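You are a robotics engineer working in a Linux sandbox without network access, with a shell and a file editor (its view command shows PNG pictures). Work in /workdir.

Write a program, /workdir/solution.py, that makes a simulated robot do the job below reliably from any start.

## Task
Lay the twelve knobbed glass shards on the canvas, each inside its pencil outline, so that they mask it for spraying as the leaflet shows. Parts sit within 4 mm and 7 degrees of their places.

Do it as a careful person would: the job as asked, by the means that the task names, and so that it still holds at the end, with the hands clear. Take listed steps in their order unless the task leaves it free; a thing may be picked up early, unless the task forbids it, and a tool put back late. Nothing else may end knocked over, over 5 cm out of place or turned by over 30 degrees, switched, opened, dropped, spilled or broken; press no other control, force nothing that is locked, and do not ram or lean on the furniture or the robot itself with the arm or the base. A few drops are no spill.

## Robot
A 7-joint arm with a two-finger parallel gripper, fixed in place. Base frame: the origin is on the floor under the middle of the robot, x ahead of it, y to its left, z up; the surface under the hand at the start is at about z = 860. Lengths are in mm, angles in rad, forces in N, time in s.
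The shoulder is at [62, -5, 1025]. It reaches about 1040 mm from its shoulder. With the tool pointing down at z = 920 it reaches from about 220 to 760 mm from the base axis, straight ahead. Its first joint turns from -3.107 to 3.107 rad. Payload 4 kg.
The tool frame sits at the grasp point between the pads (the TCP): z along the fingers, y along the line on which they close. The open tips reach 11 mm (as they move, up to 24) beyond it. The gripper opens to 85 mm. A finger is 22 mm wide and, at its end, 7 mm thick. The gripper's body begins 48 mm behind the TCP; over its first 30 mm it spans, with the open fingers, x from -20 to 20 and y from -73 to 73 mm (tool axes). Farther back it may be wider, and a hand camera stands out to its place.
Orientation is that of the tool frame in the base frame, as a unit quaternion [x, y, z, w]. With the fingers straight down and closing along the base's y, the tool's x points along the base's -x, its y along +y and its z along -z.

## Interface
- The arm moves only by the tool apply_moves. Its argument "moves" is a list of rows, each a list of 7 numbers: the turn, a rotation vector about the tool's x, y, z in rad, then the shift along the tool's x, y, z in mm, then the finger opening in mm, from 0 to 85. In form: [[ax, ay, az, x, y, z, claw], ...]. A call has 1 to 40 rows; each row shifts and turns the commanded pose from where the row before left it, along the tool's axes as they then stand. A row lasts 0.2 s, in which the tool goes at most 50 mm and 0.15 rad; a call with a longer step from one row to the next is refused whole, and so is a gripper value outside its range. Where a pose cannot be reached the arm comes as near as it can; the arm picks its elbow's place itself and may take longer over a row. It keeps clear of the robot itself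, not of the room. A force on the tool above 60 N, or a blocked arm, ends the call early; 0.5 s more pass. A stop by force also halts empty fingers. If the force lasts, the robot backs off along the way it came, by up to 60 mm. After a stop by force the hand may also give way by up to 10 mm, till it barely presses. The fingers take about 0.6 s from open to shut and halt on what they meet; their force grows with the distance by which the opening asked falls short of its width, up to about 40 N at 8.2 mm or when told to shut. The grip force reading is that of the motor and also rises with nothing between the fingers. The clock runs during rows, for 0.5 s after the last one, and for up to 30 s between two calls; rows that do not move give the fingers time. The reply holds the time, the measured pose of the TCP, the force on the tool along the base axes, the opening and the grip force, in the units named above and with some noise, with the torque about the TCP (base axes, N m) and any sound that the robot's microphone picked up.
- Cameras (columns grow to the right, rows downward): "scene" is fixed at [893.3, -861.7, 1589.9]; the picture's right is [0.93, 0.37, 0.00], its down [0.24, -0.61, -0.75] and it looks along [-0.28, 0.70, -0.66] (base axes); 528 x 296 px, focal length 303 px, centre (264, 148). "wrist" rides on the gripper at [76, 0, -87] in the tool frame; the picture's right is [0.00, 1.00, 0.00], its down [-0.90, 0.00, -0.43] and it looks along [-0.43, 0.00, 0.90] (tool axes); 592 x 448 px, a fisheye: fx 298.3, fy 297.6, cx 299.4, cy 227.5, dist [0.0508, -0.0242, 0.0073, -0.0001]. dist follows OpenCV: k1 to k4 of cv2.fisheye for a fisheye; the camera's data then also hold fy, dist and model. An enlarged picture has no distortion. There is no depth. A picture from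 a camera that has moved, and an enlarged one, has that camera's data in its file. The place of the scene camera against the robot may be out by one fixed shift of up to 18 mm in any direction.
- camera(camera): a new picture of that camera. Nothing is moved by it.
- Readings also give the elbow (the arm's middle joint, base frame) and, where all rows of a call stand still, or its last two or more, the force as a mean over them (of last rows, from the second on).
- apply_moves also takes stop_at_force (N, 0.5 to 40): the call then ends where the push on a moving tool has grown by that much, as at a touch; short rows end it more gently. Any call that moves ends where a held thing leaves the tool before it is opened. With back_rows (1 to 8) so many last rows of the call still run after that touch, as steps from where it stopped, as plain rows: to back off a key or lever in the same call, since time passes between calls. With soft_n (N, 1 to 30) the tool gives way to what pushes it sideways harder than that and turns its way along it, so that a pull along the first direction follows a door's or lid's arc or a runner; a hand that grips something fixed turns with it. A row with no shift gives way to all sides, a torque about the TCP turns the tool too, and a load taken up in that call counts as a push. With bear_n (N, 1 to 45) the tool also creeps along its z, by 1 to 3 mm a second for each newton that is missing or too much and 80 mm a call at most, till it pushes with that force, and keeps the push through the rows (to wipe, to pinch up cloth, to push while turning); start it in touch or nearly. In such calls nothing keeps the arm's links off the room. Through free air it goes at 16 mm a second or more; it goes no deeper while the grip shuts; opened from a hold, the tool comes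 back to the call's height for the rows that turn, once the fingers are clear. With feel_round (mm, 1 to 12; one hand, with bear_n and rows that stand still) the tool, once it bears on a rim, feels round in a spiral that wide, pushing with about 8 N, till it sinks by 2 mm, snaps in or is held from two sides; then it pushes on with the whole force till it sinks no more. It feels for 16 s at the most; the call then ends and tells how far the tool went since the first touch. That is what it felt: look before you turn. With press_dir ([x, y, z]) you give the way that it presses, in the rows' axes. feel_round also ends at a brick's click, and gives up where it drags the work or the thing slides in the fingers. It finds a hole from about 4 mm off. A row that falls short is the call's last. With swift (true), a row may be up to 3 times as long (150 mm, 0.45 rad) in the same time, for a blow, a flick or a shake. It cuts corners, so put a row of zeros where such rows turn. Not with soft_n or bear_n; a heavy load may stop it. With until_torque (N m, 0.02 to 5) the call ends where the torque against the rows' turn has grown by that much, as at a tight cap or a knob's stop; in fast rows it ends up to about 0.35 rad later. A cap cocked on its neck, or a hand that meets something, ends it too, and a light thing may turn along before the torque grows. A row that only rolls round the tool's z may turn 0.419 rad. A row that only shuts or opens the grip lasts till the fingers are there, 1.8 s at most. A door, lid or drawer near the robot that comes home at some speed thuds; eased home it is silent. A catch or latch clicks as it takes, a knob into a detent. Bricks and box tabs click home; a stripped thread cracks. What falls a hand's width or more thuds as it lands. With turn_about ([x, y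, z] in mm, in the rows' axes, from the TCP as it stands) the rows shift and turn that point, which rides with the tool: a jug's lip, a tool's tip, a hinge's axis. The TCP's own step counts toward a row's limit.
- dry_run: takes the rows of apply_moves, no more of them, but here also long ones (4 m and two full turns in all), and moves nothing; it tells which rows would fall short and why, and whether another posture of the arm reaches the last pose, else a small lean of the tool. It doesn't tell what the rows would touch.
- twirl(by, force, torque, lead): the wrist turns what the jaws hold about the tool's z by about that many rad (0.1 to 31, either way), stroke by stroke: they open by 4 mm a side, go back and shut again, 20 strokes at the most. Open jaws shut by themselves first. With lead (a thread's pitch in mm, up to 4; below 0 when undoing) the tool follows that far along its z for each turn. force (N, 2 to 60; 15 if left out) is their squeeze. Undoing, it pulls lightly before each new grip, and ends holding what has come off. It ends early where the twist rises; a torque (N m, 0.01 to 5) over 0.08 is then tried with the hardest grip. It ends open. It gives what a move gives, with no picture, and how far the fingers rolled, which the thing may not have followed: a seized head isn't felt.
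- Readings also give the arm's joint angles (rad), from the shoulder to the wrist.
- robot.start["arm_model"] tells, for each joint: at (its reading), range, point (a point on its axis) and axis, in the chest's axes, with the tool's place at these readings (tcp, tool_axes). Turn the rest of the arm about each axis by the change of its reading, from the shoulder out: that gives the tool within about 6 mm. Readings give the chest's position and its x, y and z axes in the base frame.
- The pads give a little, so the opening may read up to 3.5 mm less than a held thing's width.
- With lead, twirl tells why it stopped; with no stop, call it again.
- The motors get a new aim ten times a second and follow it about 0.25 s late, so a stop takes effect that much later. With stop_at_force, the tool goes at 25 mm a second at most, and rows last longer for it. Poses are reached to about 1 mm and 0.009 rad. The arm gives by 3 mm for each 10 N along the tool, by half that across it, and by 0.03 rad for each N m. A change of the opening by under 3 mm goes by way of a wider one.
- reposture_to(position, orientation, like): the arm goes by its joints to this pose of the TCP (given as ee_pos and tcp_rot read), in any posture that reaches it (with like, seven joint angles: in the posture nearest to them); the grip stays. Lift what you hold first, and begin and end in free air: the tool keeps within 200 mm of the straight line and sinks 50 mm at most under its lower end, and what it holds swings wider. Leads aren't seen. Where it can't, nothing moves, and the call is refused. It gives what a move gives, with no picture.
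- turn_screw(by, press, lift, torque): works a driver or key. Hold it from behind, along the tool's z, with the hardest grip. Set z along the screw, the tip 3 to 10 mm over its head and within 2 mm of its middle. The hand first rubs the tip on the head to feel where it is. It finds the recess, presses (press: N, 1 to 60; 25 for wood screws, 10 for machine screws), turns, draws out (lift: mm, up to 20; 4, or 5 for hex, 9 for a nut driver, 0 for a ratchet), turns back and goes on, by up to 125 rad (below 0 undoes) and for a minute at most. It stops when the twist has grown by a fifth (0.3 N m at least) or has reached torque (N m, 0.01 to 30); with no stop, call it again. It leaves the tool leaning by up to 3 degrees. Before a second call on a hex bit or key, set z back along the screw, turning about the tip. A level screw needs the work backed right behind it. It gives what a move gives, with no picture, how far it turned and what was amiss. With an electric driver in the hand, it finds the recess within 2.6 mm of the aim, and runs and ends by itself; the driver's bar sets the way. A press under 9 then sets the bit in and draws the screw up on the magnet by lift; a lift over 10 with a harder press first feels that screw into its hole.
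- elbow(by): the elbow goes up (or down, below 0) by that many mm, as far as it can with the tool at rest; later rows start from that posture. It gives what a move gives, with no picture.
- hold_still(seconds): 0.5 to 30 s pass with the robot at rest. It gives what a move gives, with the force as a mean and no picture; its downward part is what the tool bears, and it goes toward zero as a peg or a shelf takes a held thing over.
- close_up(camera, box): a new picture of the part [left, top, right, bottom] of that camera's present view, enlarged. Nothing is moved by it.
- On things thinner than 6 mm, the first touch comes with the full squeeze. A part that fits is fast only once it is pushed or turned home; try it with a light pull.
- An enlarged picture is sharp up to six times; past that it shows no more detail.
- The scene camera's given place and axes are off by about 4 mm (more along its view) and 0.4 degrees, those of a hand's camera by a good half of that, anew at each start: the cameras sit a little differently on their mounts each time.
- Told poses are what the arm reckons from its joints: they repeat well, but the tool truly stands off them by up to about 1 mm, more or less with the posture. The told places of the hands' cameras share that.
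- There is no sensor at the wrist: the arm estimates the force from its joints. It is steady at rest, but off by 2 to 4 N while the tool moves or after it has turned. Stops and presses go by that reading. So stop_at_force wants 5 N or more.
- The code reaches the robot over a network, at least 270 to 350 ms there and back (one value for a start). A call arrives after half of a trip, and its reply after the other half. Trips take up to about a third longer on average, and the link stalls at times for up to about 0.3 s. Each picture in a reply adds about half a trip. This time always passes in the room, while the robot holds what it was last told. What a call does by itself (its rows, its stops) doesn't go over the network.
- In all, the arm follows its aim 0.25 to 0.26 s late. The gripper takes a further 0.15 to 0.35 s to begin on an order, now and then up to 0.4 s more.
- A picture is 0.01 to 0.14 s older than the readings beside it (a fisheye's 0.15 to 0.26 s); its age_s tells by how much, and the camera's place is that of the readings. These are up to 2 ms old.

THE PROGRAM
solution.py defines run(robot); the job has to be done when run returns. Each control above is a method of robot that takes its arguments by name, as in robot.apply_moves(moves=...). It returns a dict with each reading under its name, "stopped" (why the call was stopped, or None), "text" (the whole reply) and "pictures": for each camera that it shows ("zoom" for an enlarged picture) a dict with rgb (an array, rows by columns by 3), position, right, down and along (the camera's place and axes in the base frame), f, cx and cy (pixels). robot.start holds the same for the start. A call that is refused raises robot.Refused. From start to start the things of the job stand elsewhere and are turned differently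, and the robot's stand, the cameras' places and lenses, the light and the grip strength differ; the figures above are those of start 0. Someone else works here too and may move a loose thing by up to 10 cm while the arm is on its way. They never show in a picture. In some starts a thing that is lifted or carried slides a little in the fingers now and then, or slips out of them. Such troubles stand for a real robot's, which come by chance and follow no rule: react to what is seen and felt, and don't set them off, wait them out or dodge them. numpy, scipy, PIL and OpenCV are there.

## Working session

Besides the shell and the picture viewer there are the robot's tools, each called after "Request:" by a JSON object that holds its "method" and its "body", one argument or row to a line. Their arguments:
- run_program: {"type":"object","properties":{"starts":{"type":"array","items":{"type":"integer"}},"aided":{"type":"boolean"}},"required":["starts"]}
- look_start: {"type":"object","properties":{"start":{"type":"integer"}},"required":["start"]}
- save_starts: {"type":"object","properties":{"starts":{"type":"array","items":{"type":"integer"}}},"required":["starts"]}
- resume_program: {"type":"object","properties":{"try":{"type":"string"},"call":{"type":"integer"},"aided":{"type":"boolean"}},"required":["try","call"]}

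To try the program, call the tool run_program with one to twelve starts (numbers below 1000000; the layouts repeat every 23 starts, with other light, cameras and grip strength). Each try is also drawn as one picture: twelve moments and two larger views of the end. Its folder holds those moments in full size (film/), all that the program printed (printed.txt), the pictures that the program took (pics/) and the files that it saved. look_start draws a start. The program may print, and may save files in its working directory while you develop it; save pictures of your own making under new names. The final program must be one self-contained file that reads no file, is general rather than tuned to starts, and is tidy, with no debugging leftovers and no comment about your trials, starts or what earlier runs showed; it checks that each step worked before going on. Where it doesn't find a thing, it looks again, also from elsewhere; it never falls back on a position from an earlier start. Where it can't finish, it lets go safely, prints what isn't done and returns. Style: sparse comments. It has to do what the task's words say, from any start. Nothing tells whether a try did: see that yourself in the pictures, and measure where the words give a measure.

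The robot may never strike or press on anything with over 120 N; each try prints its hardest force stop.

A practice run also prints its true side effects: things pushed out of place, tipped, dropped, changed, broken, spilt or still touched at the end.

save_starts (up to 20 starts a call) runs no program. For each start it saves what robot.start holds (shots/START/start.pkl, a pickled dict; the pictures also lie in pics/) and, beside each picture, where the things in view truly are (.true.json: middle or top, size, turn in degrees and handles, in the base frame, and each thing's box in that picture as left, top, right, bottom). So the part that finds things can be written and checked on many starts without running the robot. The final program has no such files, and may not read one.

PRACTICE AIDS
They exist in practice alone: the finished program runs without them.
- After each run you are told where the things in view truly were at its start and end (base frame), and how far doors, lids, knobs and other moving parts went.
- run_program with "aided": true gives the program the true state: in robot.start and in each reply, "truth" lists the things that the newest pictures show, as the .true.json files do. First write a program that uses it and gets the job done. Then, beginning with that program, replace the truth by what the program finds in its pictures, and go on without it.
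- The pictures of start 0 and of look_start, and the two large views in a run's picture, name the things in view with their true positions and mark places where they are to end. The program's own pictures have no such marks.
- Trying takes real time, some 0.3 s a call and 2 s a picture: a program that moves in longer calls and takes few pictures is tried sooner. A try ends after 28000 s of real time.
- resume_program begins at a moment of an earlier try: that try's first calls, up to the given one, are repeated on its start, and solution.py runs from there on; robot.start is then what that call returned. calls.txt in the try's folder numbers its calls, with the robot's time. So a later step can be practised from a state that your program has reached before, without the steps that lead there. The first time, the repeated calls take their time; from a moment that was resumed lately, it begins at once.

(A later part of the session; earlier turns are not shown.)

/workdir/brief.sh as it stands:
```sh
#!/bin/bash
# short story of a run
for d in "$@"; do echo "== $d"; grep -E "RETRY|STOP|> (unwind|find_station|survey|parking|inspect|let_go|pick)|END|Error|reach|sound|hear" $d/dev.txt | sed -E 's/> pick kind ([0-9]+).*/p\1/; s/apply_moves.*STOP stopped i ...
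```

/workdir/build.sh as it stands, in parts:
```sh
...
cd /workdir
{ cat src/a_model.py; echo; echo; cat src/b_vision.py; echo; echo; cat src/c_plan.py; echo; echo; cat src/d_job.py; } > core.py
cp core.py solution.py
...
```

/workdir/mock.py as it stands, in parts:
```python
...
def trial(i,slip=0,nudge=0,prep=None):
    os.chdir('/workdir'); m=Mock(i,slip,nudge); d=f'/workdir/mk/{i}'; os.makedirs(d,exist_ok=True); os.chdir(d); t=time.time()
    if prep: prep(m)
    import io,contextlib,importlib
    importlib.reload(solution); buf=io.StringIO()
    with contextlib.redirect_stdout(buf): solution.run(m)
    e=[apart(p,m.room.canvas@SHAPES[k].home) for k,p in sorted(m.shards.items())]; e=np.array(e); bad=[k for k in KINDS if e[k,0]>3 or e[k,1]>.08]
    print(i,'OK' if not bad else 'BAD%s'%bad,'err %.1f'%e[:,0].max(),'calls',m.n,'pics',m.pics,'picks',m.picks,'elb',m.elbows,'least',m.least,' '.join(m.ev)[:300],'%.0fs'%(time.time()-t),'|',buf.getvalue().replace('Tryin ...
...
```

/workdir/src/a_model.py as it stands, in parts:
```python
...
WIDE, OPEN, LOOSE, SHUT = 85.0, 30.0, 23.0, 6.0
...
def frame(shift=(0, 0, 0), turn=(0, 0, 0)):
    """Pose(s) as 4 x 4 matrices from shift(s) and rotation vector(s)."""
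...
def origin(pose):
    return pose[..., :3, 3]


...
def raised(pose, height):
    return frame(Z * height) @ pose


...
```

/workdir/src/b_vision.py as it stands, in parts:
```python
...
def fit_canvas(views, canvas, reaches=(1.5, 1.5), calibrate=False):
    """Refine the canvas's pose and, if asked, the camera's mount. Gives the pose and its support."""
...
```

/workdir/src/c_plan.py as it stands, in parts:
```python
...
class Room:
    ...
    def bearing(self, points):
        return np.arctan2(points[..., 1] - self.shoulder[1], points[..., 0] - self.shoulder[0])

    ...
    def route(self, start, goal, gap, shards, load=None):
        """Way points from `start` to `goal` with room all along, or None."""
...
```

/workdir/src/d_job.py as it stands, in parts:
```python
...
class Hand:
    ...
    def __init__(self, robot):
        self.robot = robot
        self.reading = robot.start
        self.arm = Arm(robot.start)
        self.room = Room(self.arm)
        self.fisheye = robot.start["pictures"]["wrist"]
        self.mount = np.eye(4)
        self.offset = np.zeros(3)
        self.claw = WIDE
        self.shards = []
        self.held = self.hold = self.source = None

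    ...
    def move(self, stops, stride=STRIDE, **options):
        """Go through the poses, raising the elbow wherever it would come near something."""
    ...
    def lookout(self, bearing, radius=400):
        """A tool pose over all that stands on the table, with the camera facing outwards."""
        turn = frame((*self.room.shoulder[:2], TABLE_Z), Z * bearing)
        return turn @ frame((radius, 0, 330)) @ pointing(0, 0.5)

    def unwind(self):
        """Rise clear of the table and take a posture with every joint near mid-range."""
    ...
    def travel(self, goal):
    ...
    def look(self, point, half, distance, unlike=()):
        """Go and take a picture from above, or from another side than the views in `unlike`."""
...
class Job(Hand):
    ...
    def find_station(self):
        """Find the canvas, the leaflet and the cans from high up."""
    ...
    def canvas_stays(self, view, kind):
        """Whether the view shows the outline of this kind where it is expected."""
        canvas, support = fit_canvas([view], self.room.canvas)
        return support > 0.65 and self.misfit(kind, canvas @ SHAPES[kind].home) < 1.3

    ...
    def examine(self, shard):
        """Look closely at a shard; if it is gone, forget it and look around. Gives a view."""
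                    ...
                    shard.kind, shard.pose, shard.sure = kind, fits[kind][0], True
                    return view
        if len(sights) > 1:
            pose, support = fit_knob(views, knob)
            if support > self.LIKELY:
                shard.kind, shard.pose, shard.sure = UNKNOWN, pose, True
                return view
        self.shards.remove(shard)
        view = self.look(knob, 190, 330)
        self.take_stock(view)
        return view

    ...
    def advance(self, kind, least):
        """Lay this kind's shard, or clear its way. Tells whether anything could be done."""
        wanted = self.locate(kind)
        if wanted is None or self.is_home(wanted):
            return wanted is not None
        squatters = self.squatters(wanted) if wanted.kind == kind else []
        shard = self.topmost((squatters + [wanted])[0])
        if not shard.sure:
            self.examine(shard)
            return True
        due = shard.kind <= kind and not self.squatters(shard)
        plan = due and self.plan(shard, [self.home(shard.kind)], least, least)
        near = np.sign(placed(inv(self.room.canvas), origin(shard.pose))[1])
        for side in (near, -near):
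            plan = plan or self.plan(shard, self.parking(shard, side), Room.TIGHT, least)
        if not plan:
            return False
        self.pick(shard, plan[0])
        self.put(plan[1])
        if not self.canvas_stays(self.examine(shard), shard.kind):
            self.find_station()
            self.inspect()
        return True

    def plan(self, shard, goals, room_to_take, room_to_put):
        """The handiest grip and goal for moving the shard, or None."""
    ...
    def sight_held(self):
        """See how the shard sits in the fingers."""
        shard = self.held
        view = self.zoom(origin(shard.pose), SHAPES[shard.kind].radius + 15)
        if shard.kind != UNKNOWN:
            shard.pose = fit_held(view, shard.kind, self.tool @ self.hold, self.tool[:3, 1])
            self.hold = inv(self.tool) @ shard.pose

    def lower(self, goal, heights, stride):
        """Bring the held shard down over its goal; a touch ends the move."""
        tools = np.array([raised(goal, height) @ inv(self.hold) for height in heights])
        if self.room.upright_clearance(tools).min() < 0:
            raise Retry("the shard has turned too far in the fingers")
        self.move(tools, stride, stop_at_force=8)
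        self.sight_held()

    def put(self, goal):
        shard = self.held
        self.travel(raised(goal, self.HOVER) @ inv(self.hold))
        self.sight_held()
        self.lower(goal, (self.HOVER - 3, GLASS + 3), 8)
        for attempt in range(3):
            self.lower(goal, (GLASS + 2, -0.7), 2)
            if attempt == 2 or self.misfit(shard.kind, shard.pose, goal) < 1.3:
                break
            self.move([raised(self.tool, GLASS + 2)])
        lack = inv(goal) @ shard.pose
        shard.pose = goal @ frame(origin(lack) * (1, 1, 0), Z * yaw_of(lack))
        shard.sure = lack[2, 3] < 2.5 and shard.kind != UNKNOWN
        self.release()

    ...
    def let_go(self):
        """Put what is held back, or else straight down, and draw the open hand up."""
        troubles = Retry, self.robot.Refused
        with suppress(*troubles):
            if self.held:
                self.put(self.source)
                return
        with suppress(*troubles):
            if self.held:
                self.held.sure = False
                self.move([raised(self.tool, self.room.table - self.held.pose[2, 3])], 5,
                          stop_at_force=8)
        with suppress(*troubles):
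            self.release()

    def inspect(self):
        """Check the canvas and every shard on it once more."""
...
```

```bash
cd /workdir && cat > ed.py <<'E'
def sub(path,a,b):
    s=open(path).read(); assert s.count(a)==1,(path,a,s.count(a)); open(path,'w').write(s.replace(a,b))
def between(path,a,b,new):
    s=open(path).read(); i=s.index(a); j=s.index(b,i) if b else len(s); open(path,'w').write(s[:i]+new+s[j:]); return s[i:j]
A,B,C,D=['/workdir/src/'+n for n in('a_model.py','b_vision.py','c_plan.py','d_job.py')]
E
python3 - <<'E'
from ed import *
sub(D,'''        self.pick(shard, plan[0])
        self.put(plan[1])
        if not self.canvas_stays(self.examine(shard), shard.kind):
''','''        grip, goal = plan
        self.pick(shard, grip)
        moved = fit_canvas([self.carry(goal)], self.room.canvas)[1] < self.CERTAIN
        if moved:
            self.let_go()
        else:
            self.put(goal)
        if moved or not self.canvas_stays(self.examine(shard), shard.kind):
''')
sub(D,'''            self.hold = inv(self.tool) @ shard.pose

    def lower''','''            self.hold = inv(self.tool) @ shard.pose
        return view

    def carry(self, goal):
        """Bring the held shard over its goal. Gives a view of it."""
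        self.travel(raised(goal, self.HOVER) @ inv(self.hold))
        return self.sight_held()

    def lower''')
sub(D,'''        self.travel(raised(goal, self.HOVER) @ inv(self.hold))
        self.sight_held()
        self.lower''','''        self.lower''')
sub(D,'''                self.put(self.source)
''','''                self.carry(self.source)
                self.put(self.source)
''')
sub(D,'''        view = self.look(knob, 190, 330)
''','''        self.claw = WIDE
        view = self.look(knob, 190, 330)
''')
sub(D,'"""Bring the held shard down over its goal; a touch ends the move."""','"""Lower the held shard to these heights over its goal; a touch ends the move."""')
E
cat > src/x_paths.py <<'E'


def hook(say):
    """Exercise seldom-used code paths: re-finding the station, re-posturing, an unknown shard."""
    G = globals(); seen = set()
    advance, identify_ = Job.advance, G['identify']
    blind = [False]
    def poor(views, *a):
        fits = identify_(views, *a)
        return {k: (p, 0.1) for k, (p, s) in fits.items()} if blind[0] and len(views) > 1 else fits
    G['identify'] = poor
    pick = Job.pick
    def p(self, *a):
        blind[0] = False
        return pick(self, *a)
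    Job.pick = p
    def g(self, kind, least):
        if kind not in seen:
            seen.add(kind)
            if kind in (5, 11): self.find_station(); self.inspect()
            if kind in (2, 8):
                self.move(self.route(self.lookout(self.room.bearing(origin(self.tool)), 520))); self.unwind()
            if kind == 10:
                s = next(s for s in self.shards if s.kind == 7 and s.sure); s.sure = False; blind[0] = True
                return True
        return advance(self, kind, least)
    Job.advance = g
E
./build.sh dev && python3 - <<'E' 2>&1 | sed -E 's/moved[0-9]+@[0-9]+ //g' | cut -c1-300
from mock import *
def prep(m):
    am=m.apply_moves; done=[]
    def f(**k):
        if m.picks==6 and m.held is not None and len(k['moves'])>12 and not done:
            done.append(1); C=m.room.canvas; M=C@frame((25,-12,0),Z*.08)@inv(C); m.room.canvas=M@C
            for j in range(5): m.shards[j]=M@m.shards[j]
        return am(**k)
    m.apply_moves=f
trial(0,0,0,prep)
E
./brief.sh mk/0 | cut -c1-700; ./build.sh dev src/x_paths.py && python3 mock.py 0 0 1 | cut -c1-300; ./brief.sh mk/1 | cut -c1-900
```

```text
0 OK err 1.3 calls 376 pics 150 picks 13 elb 2 least (23, 103)  85s |  
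== mk/0
[0]unwind [2]find_station [25]survey 0 [43]p0 [62]p1 [81]p2 [102]p3 [121]p4 [140]p5 [147]let_go [155]find_station [167]inspect [205]p5 [250]survey 1 [266]p6 [283]p7 [300]p8 [323]p9 [340]p10 [357]p11 [372]inspect [376]END [(0, 0.5), (1, 0.6), (2, 1.0), (3, 0.4), (4, 0.7), (5, 0.4), (6, 1.4), (7, 1.4), (8, 0.5), (9, 1.3), (10, 0.6), (11, 0.4)] 
least arm: 18
1 OK err 1.7 calls 404 pics 150 picks 15 elb 7 least (22, 73)  87s |  
== mk/1
[0]unwind [2]find_station [25]survey 0 [46]p0 [68]p1 [86]unwind [92]p2 [114]p3 [138]p4 [153]find_station [165]inspect [173]p5 [198]p6 [219]parking kind 7 [ 648.7 -469.   870. ] tilt 0.2 yaw 45.0 [221]p7 [244]p7 [260]unwind [266]p8 [287]p9 [310]parking kind 12 [573.3 -94.4 896.1] tilt 0.1 yaw 9.2 [312]p12 [331]p7 [350]p10 [365]find_station [377]inspect [385]p11 [400]inspect [404]END [(0, 0.5), (1, 0.2), (2, 0.8), (3, 0.8), (4, 1.3), (5, 1.9), (6, 0.4), (7, 0.9), (8, 0.7), (9, 0.6), (10, 0.8), (11, 0.3)] 
least arm: 16
```

Request:
{"method": "run_program", "body": {
  "starts": [4004,61,1001,47,55,54]
}}

```text
start 4004: the program ran to its end; ended at 1171 s after 664 calls; force stops 0; side effects: none; picture: runs/011_start4004/film.png
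truly, at the start (base frame, mm): knobbed shard middle [524.0, -389.0, 878.0], turned 34.0 degrees; knobbed shard middle [576.0, -523.0, 878.0], turned 58.0 degrees; knobbed shard middle [741.0, -225.0, 872.0], turned -20.0 degrees; knobbed shard middle [476.0, -515.0, 878.0], turned 127.0 degrees; knobbed shard middle [714.0, -497.0, 873.0], turned 124.0 degrees; knobbed shard middle [480.0, -338.0, 878.0], turned 38.0 degrees; knobbed shard middle [651.0, 214.0, 878.0], turned -72.0 degrees; knobbed shard middle [714.0, 96.0, 875.0], turned 55.0 degrees; knobbed shard middle [584.0, 92.0, 878.0], turned 68.0 degrees; knobbed shard middle [525.0, 255.0, 878.0], turned 48.0 degrees; knobbed shard middle [478.0, 150.0, 878.0], turned 131.0 degrees; knobbed shard middle [464.0, 249.0, 878.0], turned 111.0 degrees; shard mask leaflet middle [330.0, -130.0, 993.0], turned 90.0 degrees
truly, at the end (base frame, mm): knobbed shard middle [610.0, -191.0, 904.0], turned 91.0 degrees; knobbed shard middle [603.0, -48.0, 904.0], turned 90.0 degrees; knobbed shard middle [590.0, -218.0, 904.0], turned 90.0 degrees; knobbed shard middle [629.0, -78.0, 904.0], turned 91.0 degrees; knobbed shard middle [531.0, 111.0, 878.0], turned 136.0 degrees; knobbed shard middle [571.0, -171.0, 904.0], turned 92.0 degrees; knobbed shard middle [517.0, -54.0, 904.0], turned 91.0 degrees; knobbed shard middle [510.0, -205.0, 904.0], turned 90.0 degrees; knobbed shard middle [518.0, -122.0, 904.0], turned 90.0 degrees; knobbed shard middle [537.0, -102.0, 904.0], turned 91.0 degrees; knobbed shard middle [536.0, -172.0, 904.0], turned 89.0 degrees; knobbed shard middle [592.0, -112.0, 904.0], turned 90.0 degrees; penciled canvas middle [565.0, -130.0, 877.0], turned 90.0 degrees; shard mask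 leaflet middle [330.0, -130.0, 993.0], turned 90.0 degrees; shard board middle [560.0, 175.0, 863.0], turned 90.0 degrees; shard board middle [560.0, -435.0, 863.0], turned 90.0 degrees
truly, parts that move: spray nozzle slides from 0 (shut) to 3 (open) mm: -0 at the start, -0 to -0 on the way, -0 at the end
Not laid (numbered in the leaflet's order): [8]

start 61: the program ran to its end; ended at 803 s after 428 calls; force stops 0; side effects: none; picture: runs/011_start61/film.png
truly, at the start (base frame, mm): knobbed shard middle [524.0, -389.0, 878.0], turned 34.0 degrees; knobbed shard middle [576.0, -523.0, 878.0], turned 58.0 degrees; knobbed shard middle [684.0, -323.0, 878.0], turned 84.0 degrees; knobbed shard middle [476.0, -515.0, 878.0], turned 127.0 degrees; knobbed shard middle [656.0, -469.0, 878.0], turned 135.0 degrees; knobbed shard middle [371.0, -404.0, 872.0], turned 131.0 degrees; knobbed shard middle [667.0, 231.0, 878.0], turned 139.0 degrees; knobbed shard middle [487.0, 162.0, 878.0], turned 167.0 degrees; knobbed shard middle [584.0, 92.0, 878.0], turned 68.0 degrees; knobbed shard middle [496.0, 328.0, 876.0], turned 68.0 degrees; knobbed shard middle [330.0, 206.0, 872.0], turned 60.0 degrees; knobbed shard middle [694.0, 92.0, 877.0], turned -126.0 degrees; shard mask leaflet middle [330.0, -130.0, 993.0], turned 90.0 degrees; penciled canvas middle [565.0, -130.0, 877.0], turned 90.0 degrees; shard board middle [560.0, -435.0, 863.0], turned 90.0 degrees
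truly, at the end (base frame, mm): knobbed shard middle [608.0, -190.0, 904.0], turned 90.0 degrees; knobbed shard middle [602.0, -48.0, 904.0], turned 89.0 degrees; knobbed shard middle [589.0, -217.0, 904.0], turned 90.0 degrees; knobbed shard middle [630.0, -77.0, 904.0], turned 89.0 degrees; knobbed shard middle [579.0, -99.0, 904.0], turned 90.0 degrees; knobbed shard middle [571.0, -170.0, 904.0], turned 90.0 degrees; knobbed shard middle [516.0, -55.0, 904.0], turned 90.0 degrees; knobbed shard middle [511.0, -205.0, 904.0], turned 90.0 degrees; knobbed shard middle [519.0, -122.0, 904.0], turned 90.0 degrees; knobbed shard middle [536.0, -101.0, 904.0], turned 90.0 degrees; knobbed shard middle [534.0, -171.0, 904.0], turned 90.0 degrees; knobbed shard middle [590.0, -111.0, 904.0], turned 91.0 degrees; penciled canvas middle [565.0, -130.0, 877.0], turned 90.0 degrees; shard mask leaflet middle [330.0, -130.0, 993.0], turned 90.0 degrees; shard board middle [560.0, 175.0, 863.0], turned 90.0 degrees; shard board middle [560.0, -435.0, 863.0], turned 90.0 degrees
truly, parts that move: spray nozzle slides from 0 (shut) to 3 (open) mm: -0 at the start, -0 to -0 on the way, -0 at the end
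All twelve shards lie inside their outlines.

start 1001: the program ran to its end; ended at 801 s after 416 calls; force stops 0; side effects: none; picture: runs/011_start1001/film.png
truly, at the start (base frame, mm): knobbed shard middle [565.0, -370.0, 878.0], turned 175.0 degrees; knobbed shard middle [576.0, -523.0, 878.0], turned 58.0 degrees; knobbed shard middle [707.0, -365.0, 876.0], turned -119.0 degrees; knobbed shard middle [476.0, -515.0, 878.0], turned 126.0 degrees; knobbed shard middle [692.0, -473.0, 877.0], turned -8.0 degrees; knobbed shard middle [363.0, -484.0, 872.0], turned -147.0 degrees; knobbed shard middle [644.0, 254.0, 878.0], turned 149.0 degrees; knobbed shard middle [355.0, 163.0, 872.0], turned 177.0 degrees; knobbed shard middle [597.0, 121.0, 878.0], turned -134.0 degrees; knobbed shard middle [525.0, 255.0, 878.0], turned 48.0 degrees; knobbed shard middle [468.0, 68.0, 878.0], turned 165.0 degrees; knobbed shard middle [464.0, 249.0, 878.0], turned 111.0 degrees; shard mask leaflet middle [330.0, -130.0, 993.0], turned 90.0 degrees; penciled canvas middle [565.0, -130.0, 877.0], turned 90.0 degrees
truly, at the end (base frame, mm): knobbed shard middle [608.0, -190.0, 904.0], turned 90.0 degrees; knobbed shard middle [603.0, -48.0, 904.0], turned 90.0 degrees; knobbed shard middle [589.0, -217.0, 904.0], turned 90.0 degrees; knobbed shard middle [630.0, -78.0, 904.0], turned 89.0 degrees; knobbed shard middle [578.0, -100.0, 904.0], turned 90.0 degrees; knobbed shard middle [571.0, -171.0, 904.0], turned 90.0 degrees; knobbed shard middle [516.0, -54.0, 904.0], turned 91.0 degrees; knobbed shard middle [511.0, -206.0, 904.0], turned 90.0 degrees; knobbed shard middle [518.0, -124.0, 904.0], turned 89.0 degrees; knobbed shard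 middle [535.0, -102.0, 904.0], turned 90.0 degrees; knobbed shard middle [534.0, -172.0, 904.0], turned 90.0 degrees; knobbed shard middle [592.0, -112.0, 904.0], turned 90.0 degrees; penciled canvas middle [565.0, -130.0, 877.0], turned 90.0 degrees; shard mask leaflet middle [330.0, -130.0, 993.0], turned 90.0 degrees; shard board middle [560.0, 175.0, 863.0], turned 90.0 degrees; shard board middle [560.0, -435.0, 863.0], turned 90.0 degrees
truly, parts that move: spray nozzle slides from 0 (shut) to 3 (open) mm: -0 at the start, -0 to -0 on the way, -0 at the end
All twelve shards lie inside their outlines.

start 47: the program ran to its end; ended at 800 s after 406 calls; force stops 0; side effects: none; picture: runs/011_start47/film.png
truly, at the start (base frame, mm): knobbed shard middle [524.0, -389.0, 878.0], turned 34.0 degrees; knobbed shard middle [576.0, -523.0, 878.0], turned 58.0 degrees; knobbed shard middle [653.0, -352.0, 878.0], turned 45.0 degrees; knobbed shard middle [476.0, -515.0, 878.0], turned 127.0 degrees; knobbed shard middle [656.0, -469.0, 878.0], turned 135.0 degrees; knobbed shard middle [363.0, -431.0, 872.0], turned -174.0 degrees; knobbed shard middle [678.0, 210.0, 878.0], turned -169.0 degrees; knobbed shard middle [487.0, 162.0, 878.0], turned 167.0 degrees; knobbed shard middle [663.0, 100.0, 878.0], turned -168.0 degrees; knobbed shard middle [531.0, 317.0, 878.0], turned 129.0 degrees; knobbed shard middle [468.0, 68.0, 878.0], turned 165.0 degrees; knobbed shard middle [419.0, 256.0, 876.0], turned -179.0 degrees; shard mask leaflet middle [330.0, -130.0, 993.0], turned 90.0 degrees; shard board middle [560.0, -435.0, 863.0], turned 90.0 degrees; penciled canvas middle [565.0, -130.0, 877.0], turned 90.0 degrees
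truly, at the end (base frame, mm): knobbed shard middle [609.0, -189.0, 904.0], turned 90.0 degrees; knobbed shard middle [602.0, -48.0, 904.0], turned 90.0 degrees; knobbed shard middle [589.0, -217.0, 904.0], turned 91.0 degrees; knobbed shard middle [629.0, -78.0, 904.0], turned 90.0 degrees; knobbed shard middle [579.0, -99.0, 904.0], turned 90.0 degrees; knobbed shard middle [571.0, -171.0, 904.0], turned 90.0 degrees; knobbed shard middle [516.0, -54.0, 904.0], turned 90.0 degrees; knobbed shard middle [510.0, -205.0, 904.0], turned 90.0 degrees; knobbed shard middle [518.0, -123.0, 904.0], turned 91.0 degrees; knobbed shard middle [536.0, -101.0, 904.0], turned 90.0 degrees; knobbed shard middle [535.0, -170.0, 904.0], turned 90.0 degrees; knobbed shard middle [592.0, -111.0, 904.0], turned 89.0 degrees; penciled canvas middle [565.0, -130.0, 877.0], turned 90.0 degrees; shard mask leaflet middle [330.0, -130.0, 993.0], turned 90.0 degrees; shard board middle [560.0, 175.0, 863.0], turned 90.0 degrees; shard board middle [560.0, -435.0, 863.0], turned 90.0 degrees
truly, parts that move: spray nozzle slides from 0 (shut) to 3 (open) mm: -0 at the start, -0 to -0 on the way, -0 at the end
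All twelve shards lie inside their outlines.

start 55: the program ran to its end; ended at 779 s after 417 calls; force stops 0; side effects: none; picture: runs/011_start55/film.png
truly, at the start (base frame, mm): knobbed shard middle [540.0, -384.0, 878.0], turned 31.0 degrees; knobbed shard middle [584.0, -521.0, 878.0], turned 55.0 degrees; knobbed shard middle [670.0, -354.0, 878.0], turned 42.0 degrees; knobbed shard middle [485.0, -507.0, 878.0], turned 124.0 degrees; knobbed shard middle [667.0, -471.0, 878.0], turned 132.0 degrees; knobbed shard middle [497.0, -331.0, 878.0], turned 35.0 degrees; knobbed shard middle [679.0, 229.0, 878.0], turned 145.0 degrees; knobbed shard middle [730.0, 107.0, 872.0], turned -84.0 degrees; knobbed shard middle [584.0, 92.0, 878.0], turned 68.0 degrees; knobbed shard middle [581.0, 222.0, 878.0], turned 83.0 degrees; knobbed shard middle [484.0, 139.0, 878.0], turned -176.0 degrees; knobbed shard middle [464.0, 249.0, 878.0], turned 111.0 degrees; shard mask leaflet middle [330.0, -130.0, 993.0], turned 90.0 degrees; penciled canvas middle [565.0, -130.0, 877.0], turned 90.0 degrees
truly, at the end (base frame, mm): knobbed shard middle [609.0, -191.0, 904.0], turned 90.0 degrees; knobbed shard middle [603.0, -47.0, 904.0], turned 90.0 degrees; knobbed shard middle [589.0, -218.0, 904.0], turned 90.0 degrees; knobbed shard middle [630.0, -78.0, 904.0], turned 90.0 degrees; knobbed shard middle [578.0, -99.0, 904.0], turned 90.0 degrees; knobbed shard middle [571.0, -171.0, 904.0], turned 91.0 degrees; knobbed shard middle [517.0, -54.0, 904.0], turned 91.0 degrees; knobbed shard middle [509.0, -204.0, 904.0], turned 90.0 degrees; knobbed shard middle [519.0, -122.0, 904.0], turned 90.0 degrees; knobbed shard middle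 [536.0, -101.0, 904.0], turned 90.0 degrees; knobbed shard middle [535.0, -171.0, 904.0], turned 90.0 degrees; knobbed shard middle [592.0, -110.0, 904.0], turned 90.0 degrees; penciled canvas middle [565.0, -130.0, 877.0], turned 90.0 degrees; shard mask leaflet middle [330.0, -130.0, 993.0], turned 90.0 degrees; shard board middle [560.0, 175.0, 863.0], turned 90.0 degrees; shard board middle [573.0, -432.0, 863.0], turned 87.0 degrees
truly, parts that move: spray nozzle slides from 0 (shut) to 3 (open) mm: -0 at the start, -0 to -0 on the way, -0 at the end
Trying again: the shard is not where it was.
All twelve shards lie inside their outlines.

start 54: the program ran to its end; ended at 802 s after 415 calls; force stops 0; side effects: none; picture: runs/011_start54/film.png
truly, at the start (base frame, mm): knobbed shard middle [524.0, -289.0, 878.0], turned 34.0 degrees; knobbed shard middle [576.0, -423.0, 878.0], turned 58.0 degrees; knobbed shard middle [653.0, -252.0, 878.0], turned 45.0 degrees; knobbed shard middle [476.0, -415.0, 878.0], turned 127.0 degrees; knobbed shard middle [656.0, -369.0, 878.0], turned 135.0 degrees; knobbed shard middle [325.0, -312.0, 872.0], turned -107.0 degrees; knobbed shard middle [649.0, 346.0, 878.0], turned -83.0 degrees; knobbed shard middle [361.0, 323.0, 872.0], turned 117.0 degrees; knobbed shard middle [695.0, 214.0, 877.0], turned -6.0 degrees; knobbed shard middle [473.0, 203.0, 878.0], turned 75.0 degrees; knobbed shard middle [380.0, 225.0, 872.0], turned -6.0 degrees; knobbed shard middle [541.0, 408.0, 878.0], turned 114.0 degrees; shard mask leaflet middle [330.0, -30.0, 993.0], turned 90.0 degrees; shard board middle [560.0, -335.0, 863.0], turned 90.0 degrees
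truly, at the end (base frame, mm): knobbed shard middle [610.0, -90.0, 904.0], turned 90.0 degrees; knobbed shard middle [603.0, 51.0, 904.0], turned 90.0 degrees; knobbed shard middle [591.0, -117.0, 904.0], turned 89.0 degrees; knobbed shard middle [630.0, 22.0, 904.0], turned 91.0 degrees; knobbed shard middle [579.0, 1.0, 904.0], turned 90.0 degrees; knobbed shard middle [571.0, -70.0, 904.0], turned 89.0 degrees; knobbed shard middle [517.0, 46.0, 904.0], turned 90.0 degrees; knobbed shard middle [511.0, -104.0, 904.0], turned 89.0 degrees; knobbed shard middle [518.0, -22.0, 904.0], turned 90.0 degrees; knobbed shard middle [536.0, -1.0, 904.0], turned 91.0 degrees; knobbed shard middle [535.0, -71.0, 904.0], turned 92.0 degrees; knobbed shard middle [591.0, -12.0, 904.0], turned 89.0 degrees; penciled canvas middle [565.0, -30.0, 877.0], turned 90.0 degrees; shard mask leaflet middle [330.0, -30.0, 993.0], turned 90.0 degrees; shard board middle [560.0, 275.0, 863.0], turned 90.0 degrees; shard board middle [560.0, -335.0, 863.0], turned 90.0 degrees
truly, parts that move: spray nozzle slides from 0 (shut) to 3 (open) mm: -0 at the start, -0 to -0 on the way, -0 at the end
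Trying again: the shard is not where it was.
All twelve shards lie inside their outlines.
```

```bash
cd /workdir && ls && ls runs && ./brief.sh runs/011* && wc -l src/*.py
```

```text
brief.sh
build.sh
bundle.py
col.py
core.py
ed.py
explib.py
ik.py
leaf.py
leaf2.py
m1.txt
m2.txt
mk
mock.py
mont.py
off.py
pattern.pkl
pics
runs
seg.sh
shots
solution.py
src
src_v3
start0
t1.py
t10.py
t2.py
t3.py
t4.py
t5.py
t6.py
t7.py
t8.py
t9.py
truth.py
v
vis0.py
x1.py
002_start2
004_start3
005_start9
006_start3
007_start3
008_start34
008_start35
008_start45
009_start46
009_start47
009_start48
009_start50
009_start51
009_start52
009_start53
009_start54
009_start55
009_start56
009_start59
009_start62
010_start1001
010_start2002
010_start3003
010_start4004
010_start49
010_start60
010_start61
010_start63
010_start64
010_start65
010_start66
010_start67
011_start1001
011_start4004
011_start47
011_start54
011_start55
011_start61
== runs/011_start1001
[0]unwind [2]find_station [25]survey 0 [33]e [43]p0 [62]p1 [78]unwind [84]p2 [103]p3 [122]p4 [137]find_station [149]inspect [157]p5 [176]parking kind 6 [ 714.8 -361.7  867.5] tilt 5.5 yaw 151.5 [178]p6 [195]p6 [214]parking kind 7 [ 696.7 -467.7  868.2] tilt 9.3 yaw -97.8 [216]p7 [233]p7 [249]unwind [255]p8 [274]p9 [297]parking kind 12 [574.2 -94.4 897.2] tilt 1.3 yaw 4.1 [299]p12 [318]p7 [337]p10 [352]find_station [364]inspect [372]e [374]p11 [397]p11 [412]inspect [416]END [(0, 0.8), (1, 1.3), (2, 1.4), (3, 0.7), (4, 0.6), (5, 0.5), (6, 0.2), (7, 1.3), (8, 0.7), (9, 1.5), (10, 1.0), (11, 1.0)] 
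least arm: 26
== runs/011_start4004
[0]unwind [2]find_station [25]survey 0 [41]p0 [60]p1 [76]unwind [82]p2 [101]p3 [103]e [105]e [124]p4 [142]find_station [154]inspect [162]p5 [181]p6 [183]e [202]parking kind 7 [ 705.5 -496.4  866.8] tilt 11.0 yaw 34.7 [204]p7 [221]p7 [237]unwind [243]p8 [262]p9 [285]parking kind 12 [572.5 -94.4 896.7] tilt 0.5 yaw 16.9 [287]p12 [608]p10 [623]find_station [635]inspect [643]e [645]p11 [660]inspect [664]END [(0, 0.4), (1, 0.5), (2, 1.9), (3, 1.2), (4, 1.6), (5, 1.4), (6, 0.9), (7, 229.0), (8, 0.3), (9, 589.6), (10, 0.4), (11, 247.0)] 
least arm: 22
== runs/011_start47
[0]unwind [2]find_station [25]survey 0 [33]e [47]p0 [66]p1 [82]unwind [88]p2 [110]p3 [112]e [131]p4 [146]find_station [158]inspect [166]p5 [185]p6 [187]e [191]e [208]parking kind 7 [ 650.  -470.6  869.8] tilt 1.2 yaw 44.9 [210]p7 [227]p7 [243]unwind [249]p8 [253]e [270]p9 [293]parking kind 12 [574.1 -95.1 896.8] tilt 1.1 yaw 6.8 [295]p12 [314]p7 [331]p7 [350]p10 [365]find_station [377]inspect [385]p11 [387]e [402]inspect [406]END [(0, 0.2), (1, 0.3), (2, 0.6), (3, 0.6), (4, 0.4), (5, 0.3), (6, 0.9), (7, 0.5), (8, 0.4), (9, 1.5), (10, 0.3), (11, 0.9)] 
least arm: 17
== runs/011_start54
[0]unwind [2]find_station [25]survey 0 [47]p0 [66]p1 [68]RETRY pick the shard is not where it was [68]RETRY advance the shard is not where it was [68]let_go [77]p1 [92]inspect [97]unwind [101]e [103]e [107]p2 [127]p3 [129]e [131]e [158]p4 [174]find_station [186]inspect [192]p5 [211]p6 [236]parking kind 7 [ 649.8 -370.1  870.1] tilt 0.9 yaw 44.7 [238]p7 [255]p7 [271]unwind [277]p8 [296]p9 [319]parking kind 12 [574.3   4.8 897.1] tilt 1.8 yaw 28.1 [321]p12 [340]p7 [359]p10 [374]find_station [386]inspect [394]e [396]p11 [411]inspect [415]END [(0, 1.2), (1, 0.1), (2, 0.8), (3, 1.5), (4, 1.9), (5, 0.9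), (6, 0.8), (7, 1.3), (8, 1.7), (9, 0.9), (10, 612.2), (11, 1.1)] 
least arm: 20
== runs/011_start55
[0]unwind [2]find_station [25]survey 0 [33]e [43]p0 [45]e [47]RETRY pick the shard is not where it was [47]RETRY advance the shard is not where it was [47]let_go [56]p0 [63]e [66]e [70]e [76]inspect [84]p1 [100]unwind [106]p2 [123]p2 [142]p3 [144]e [147]e [164]p4 [179]find_station [191]inspect [199]p5 [218]p6 [237]parking kind 7 [ 659.4 -471.   869.3] tilt 1.2 yaw 41.7 [239]p7 [256]p7 [272]unwind [278]p8 [297]p9 [320]parking kind 12 [573.7 -94.3 896.4] tilt 0.6 yaw -0.2 [322]p12 [341]p7 [360]p10 [375]find_station [387]inspect [395]p11 [397]e [400]e [413]inspect [417]END [(0, 330.0), (1, 1.7), (2, 0.6), (3, 0.7), (4, 249.6), (5, 1.1), (6, 0.8), (7, 0.9), (8, 0.4), (9, 1.3), (10, 0.3), (11, 342.9)] 
least arm: 19
== runs/011_start61
[0]unwind [2]find_station [25]survey 0 [33]e [43]p0 [62]p1 [78]unwind [84]p2 [103]p3 [105]e [107]e [129]p4 [144]find_station [156]inspect [164]p5 [181]p5 [200]p6 [219]parking kind 7 [ 649.7 -469.8  869.5] tilt 1.3 yaw 44.8 [221]p7 [238]p7 [260]unwind [266]p8 [270]e [287]parking kind 9 [694.5 100.3 868.6] tilt 9.1 yaw 143.7 [289]p9 [306]p9 [329]parking kind 12 [572.3 -94.3 896.6] tilt 0.8 yaw 6.2 [331]p12 [350]p7 [369]p10 [387]find_station [399]inspect [407]p11 [409]e [424]inspect [428]END [(0, 0.9), (1, 2.0), (2, 0.4), (3, 1.9), (4, 0.8), (5, 0.7), (6, 0.4), (7, 2.0), (8, 1.4), (9, 0.7), (10, 1.4), (11, 0.6)] 
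least arm: 27
  163 src/a_model.py
  401 src/b_vision.py
  212 src/c_plan.py
  582 src/d_job.py
   75 src/dev.py
   27 src/x_paths.py
 1460 total
```

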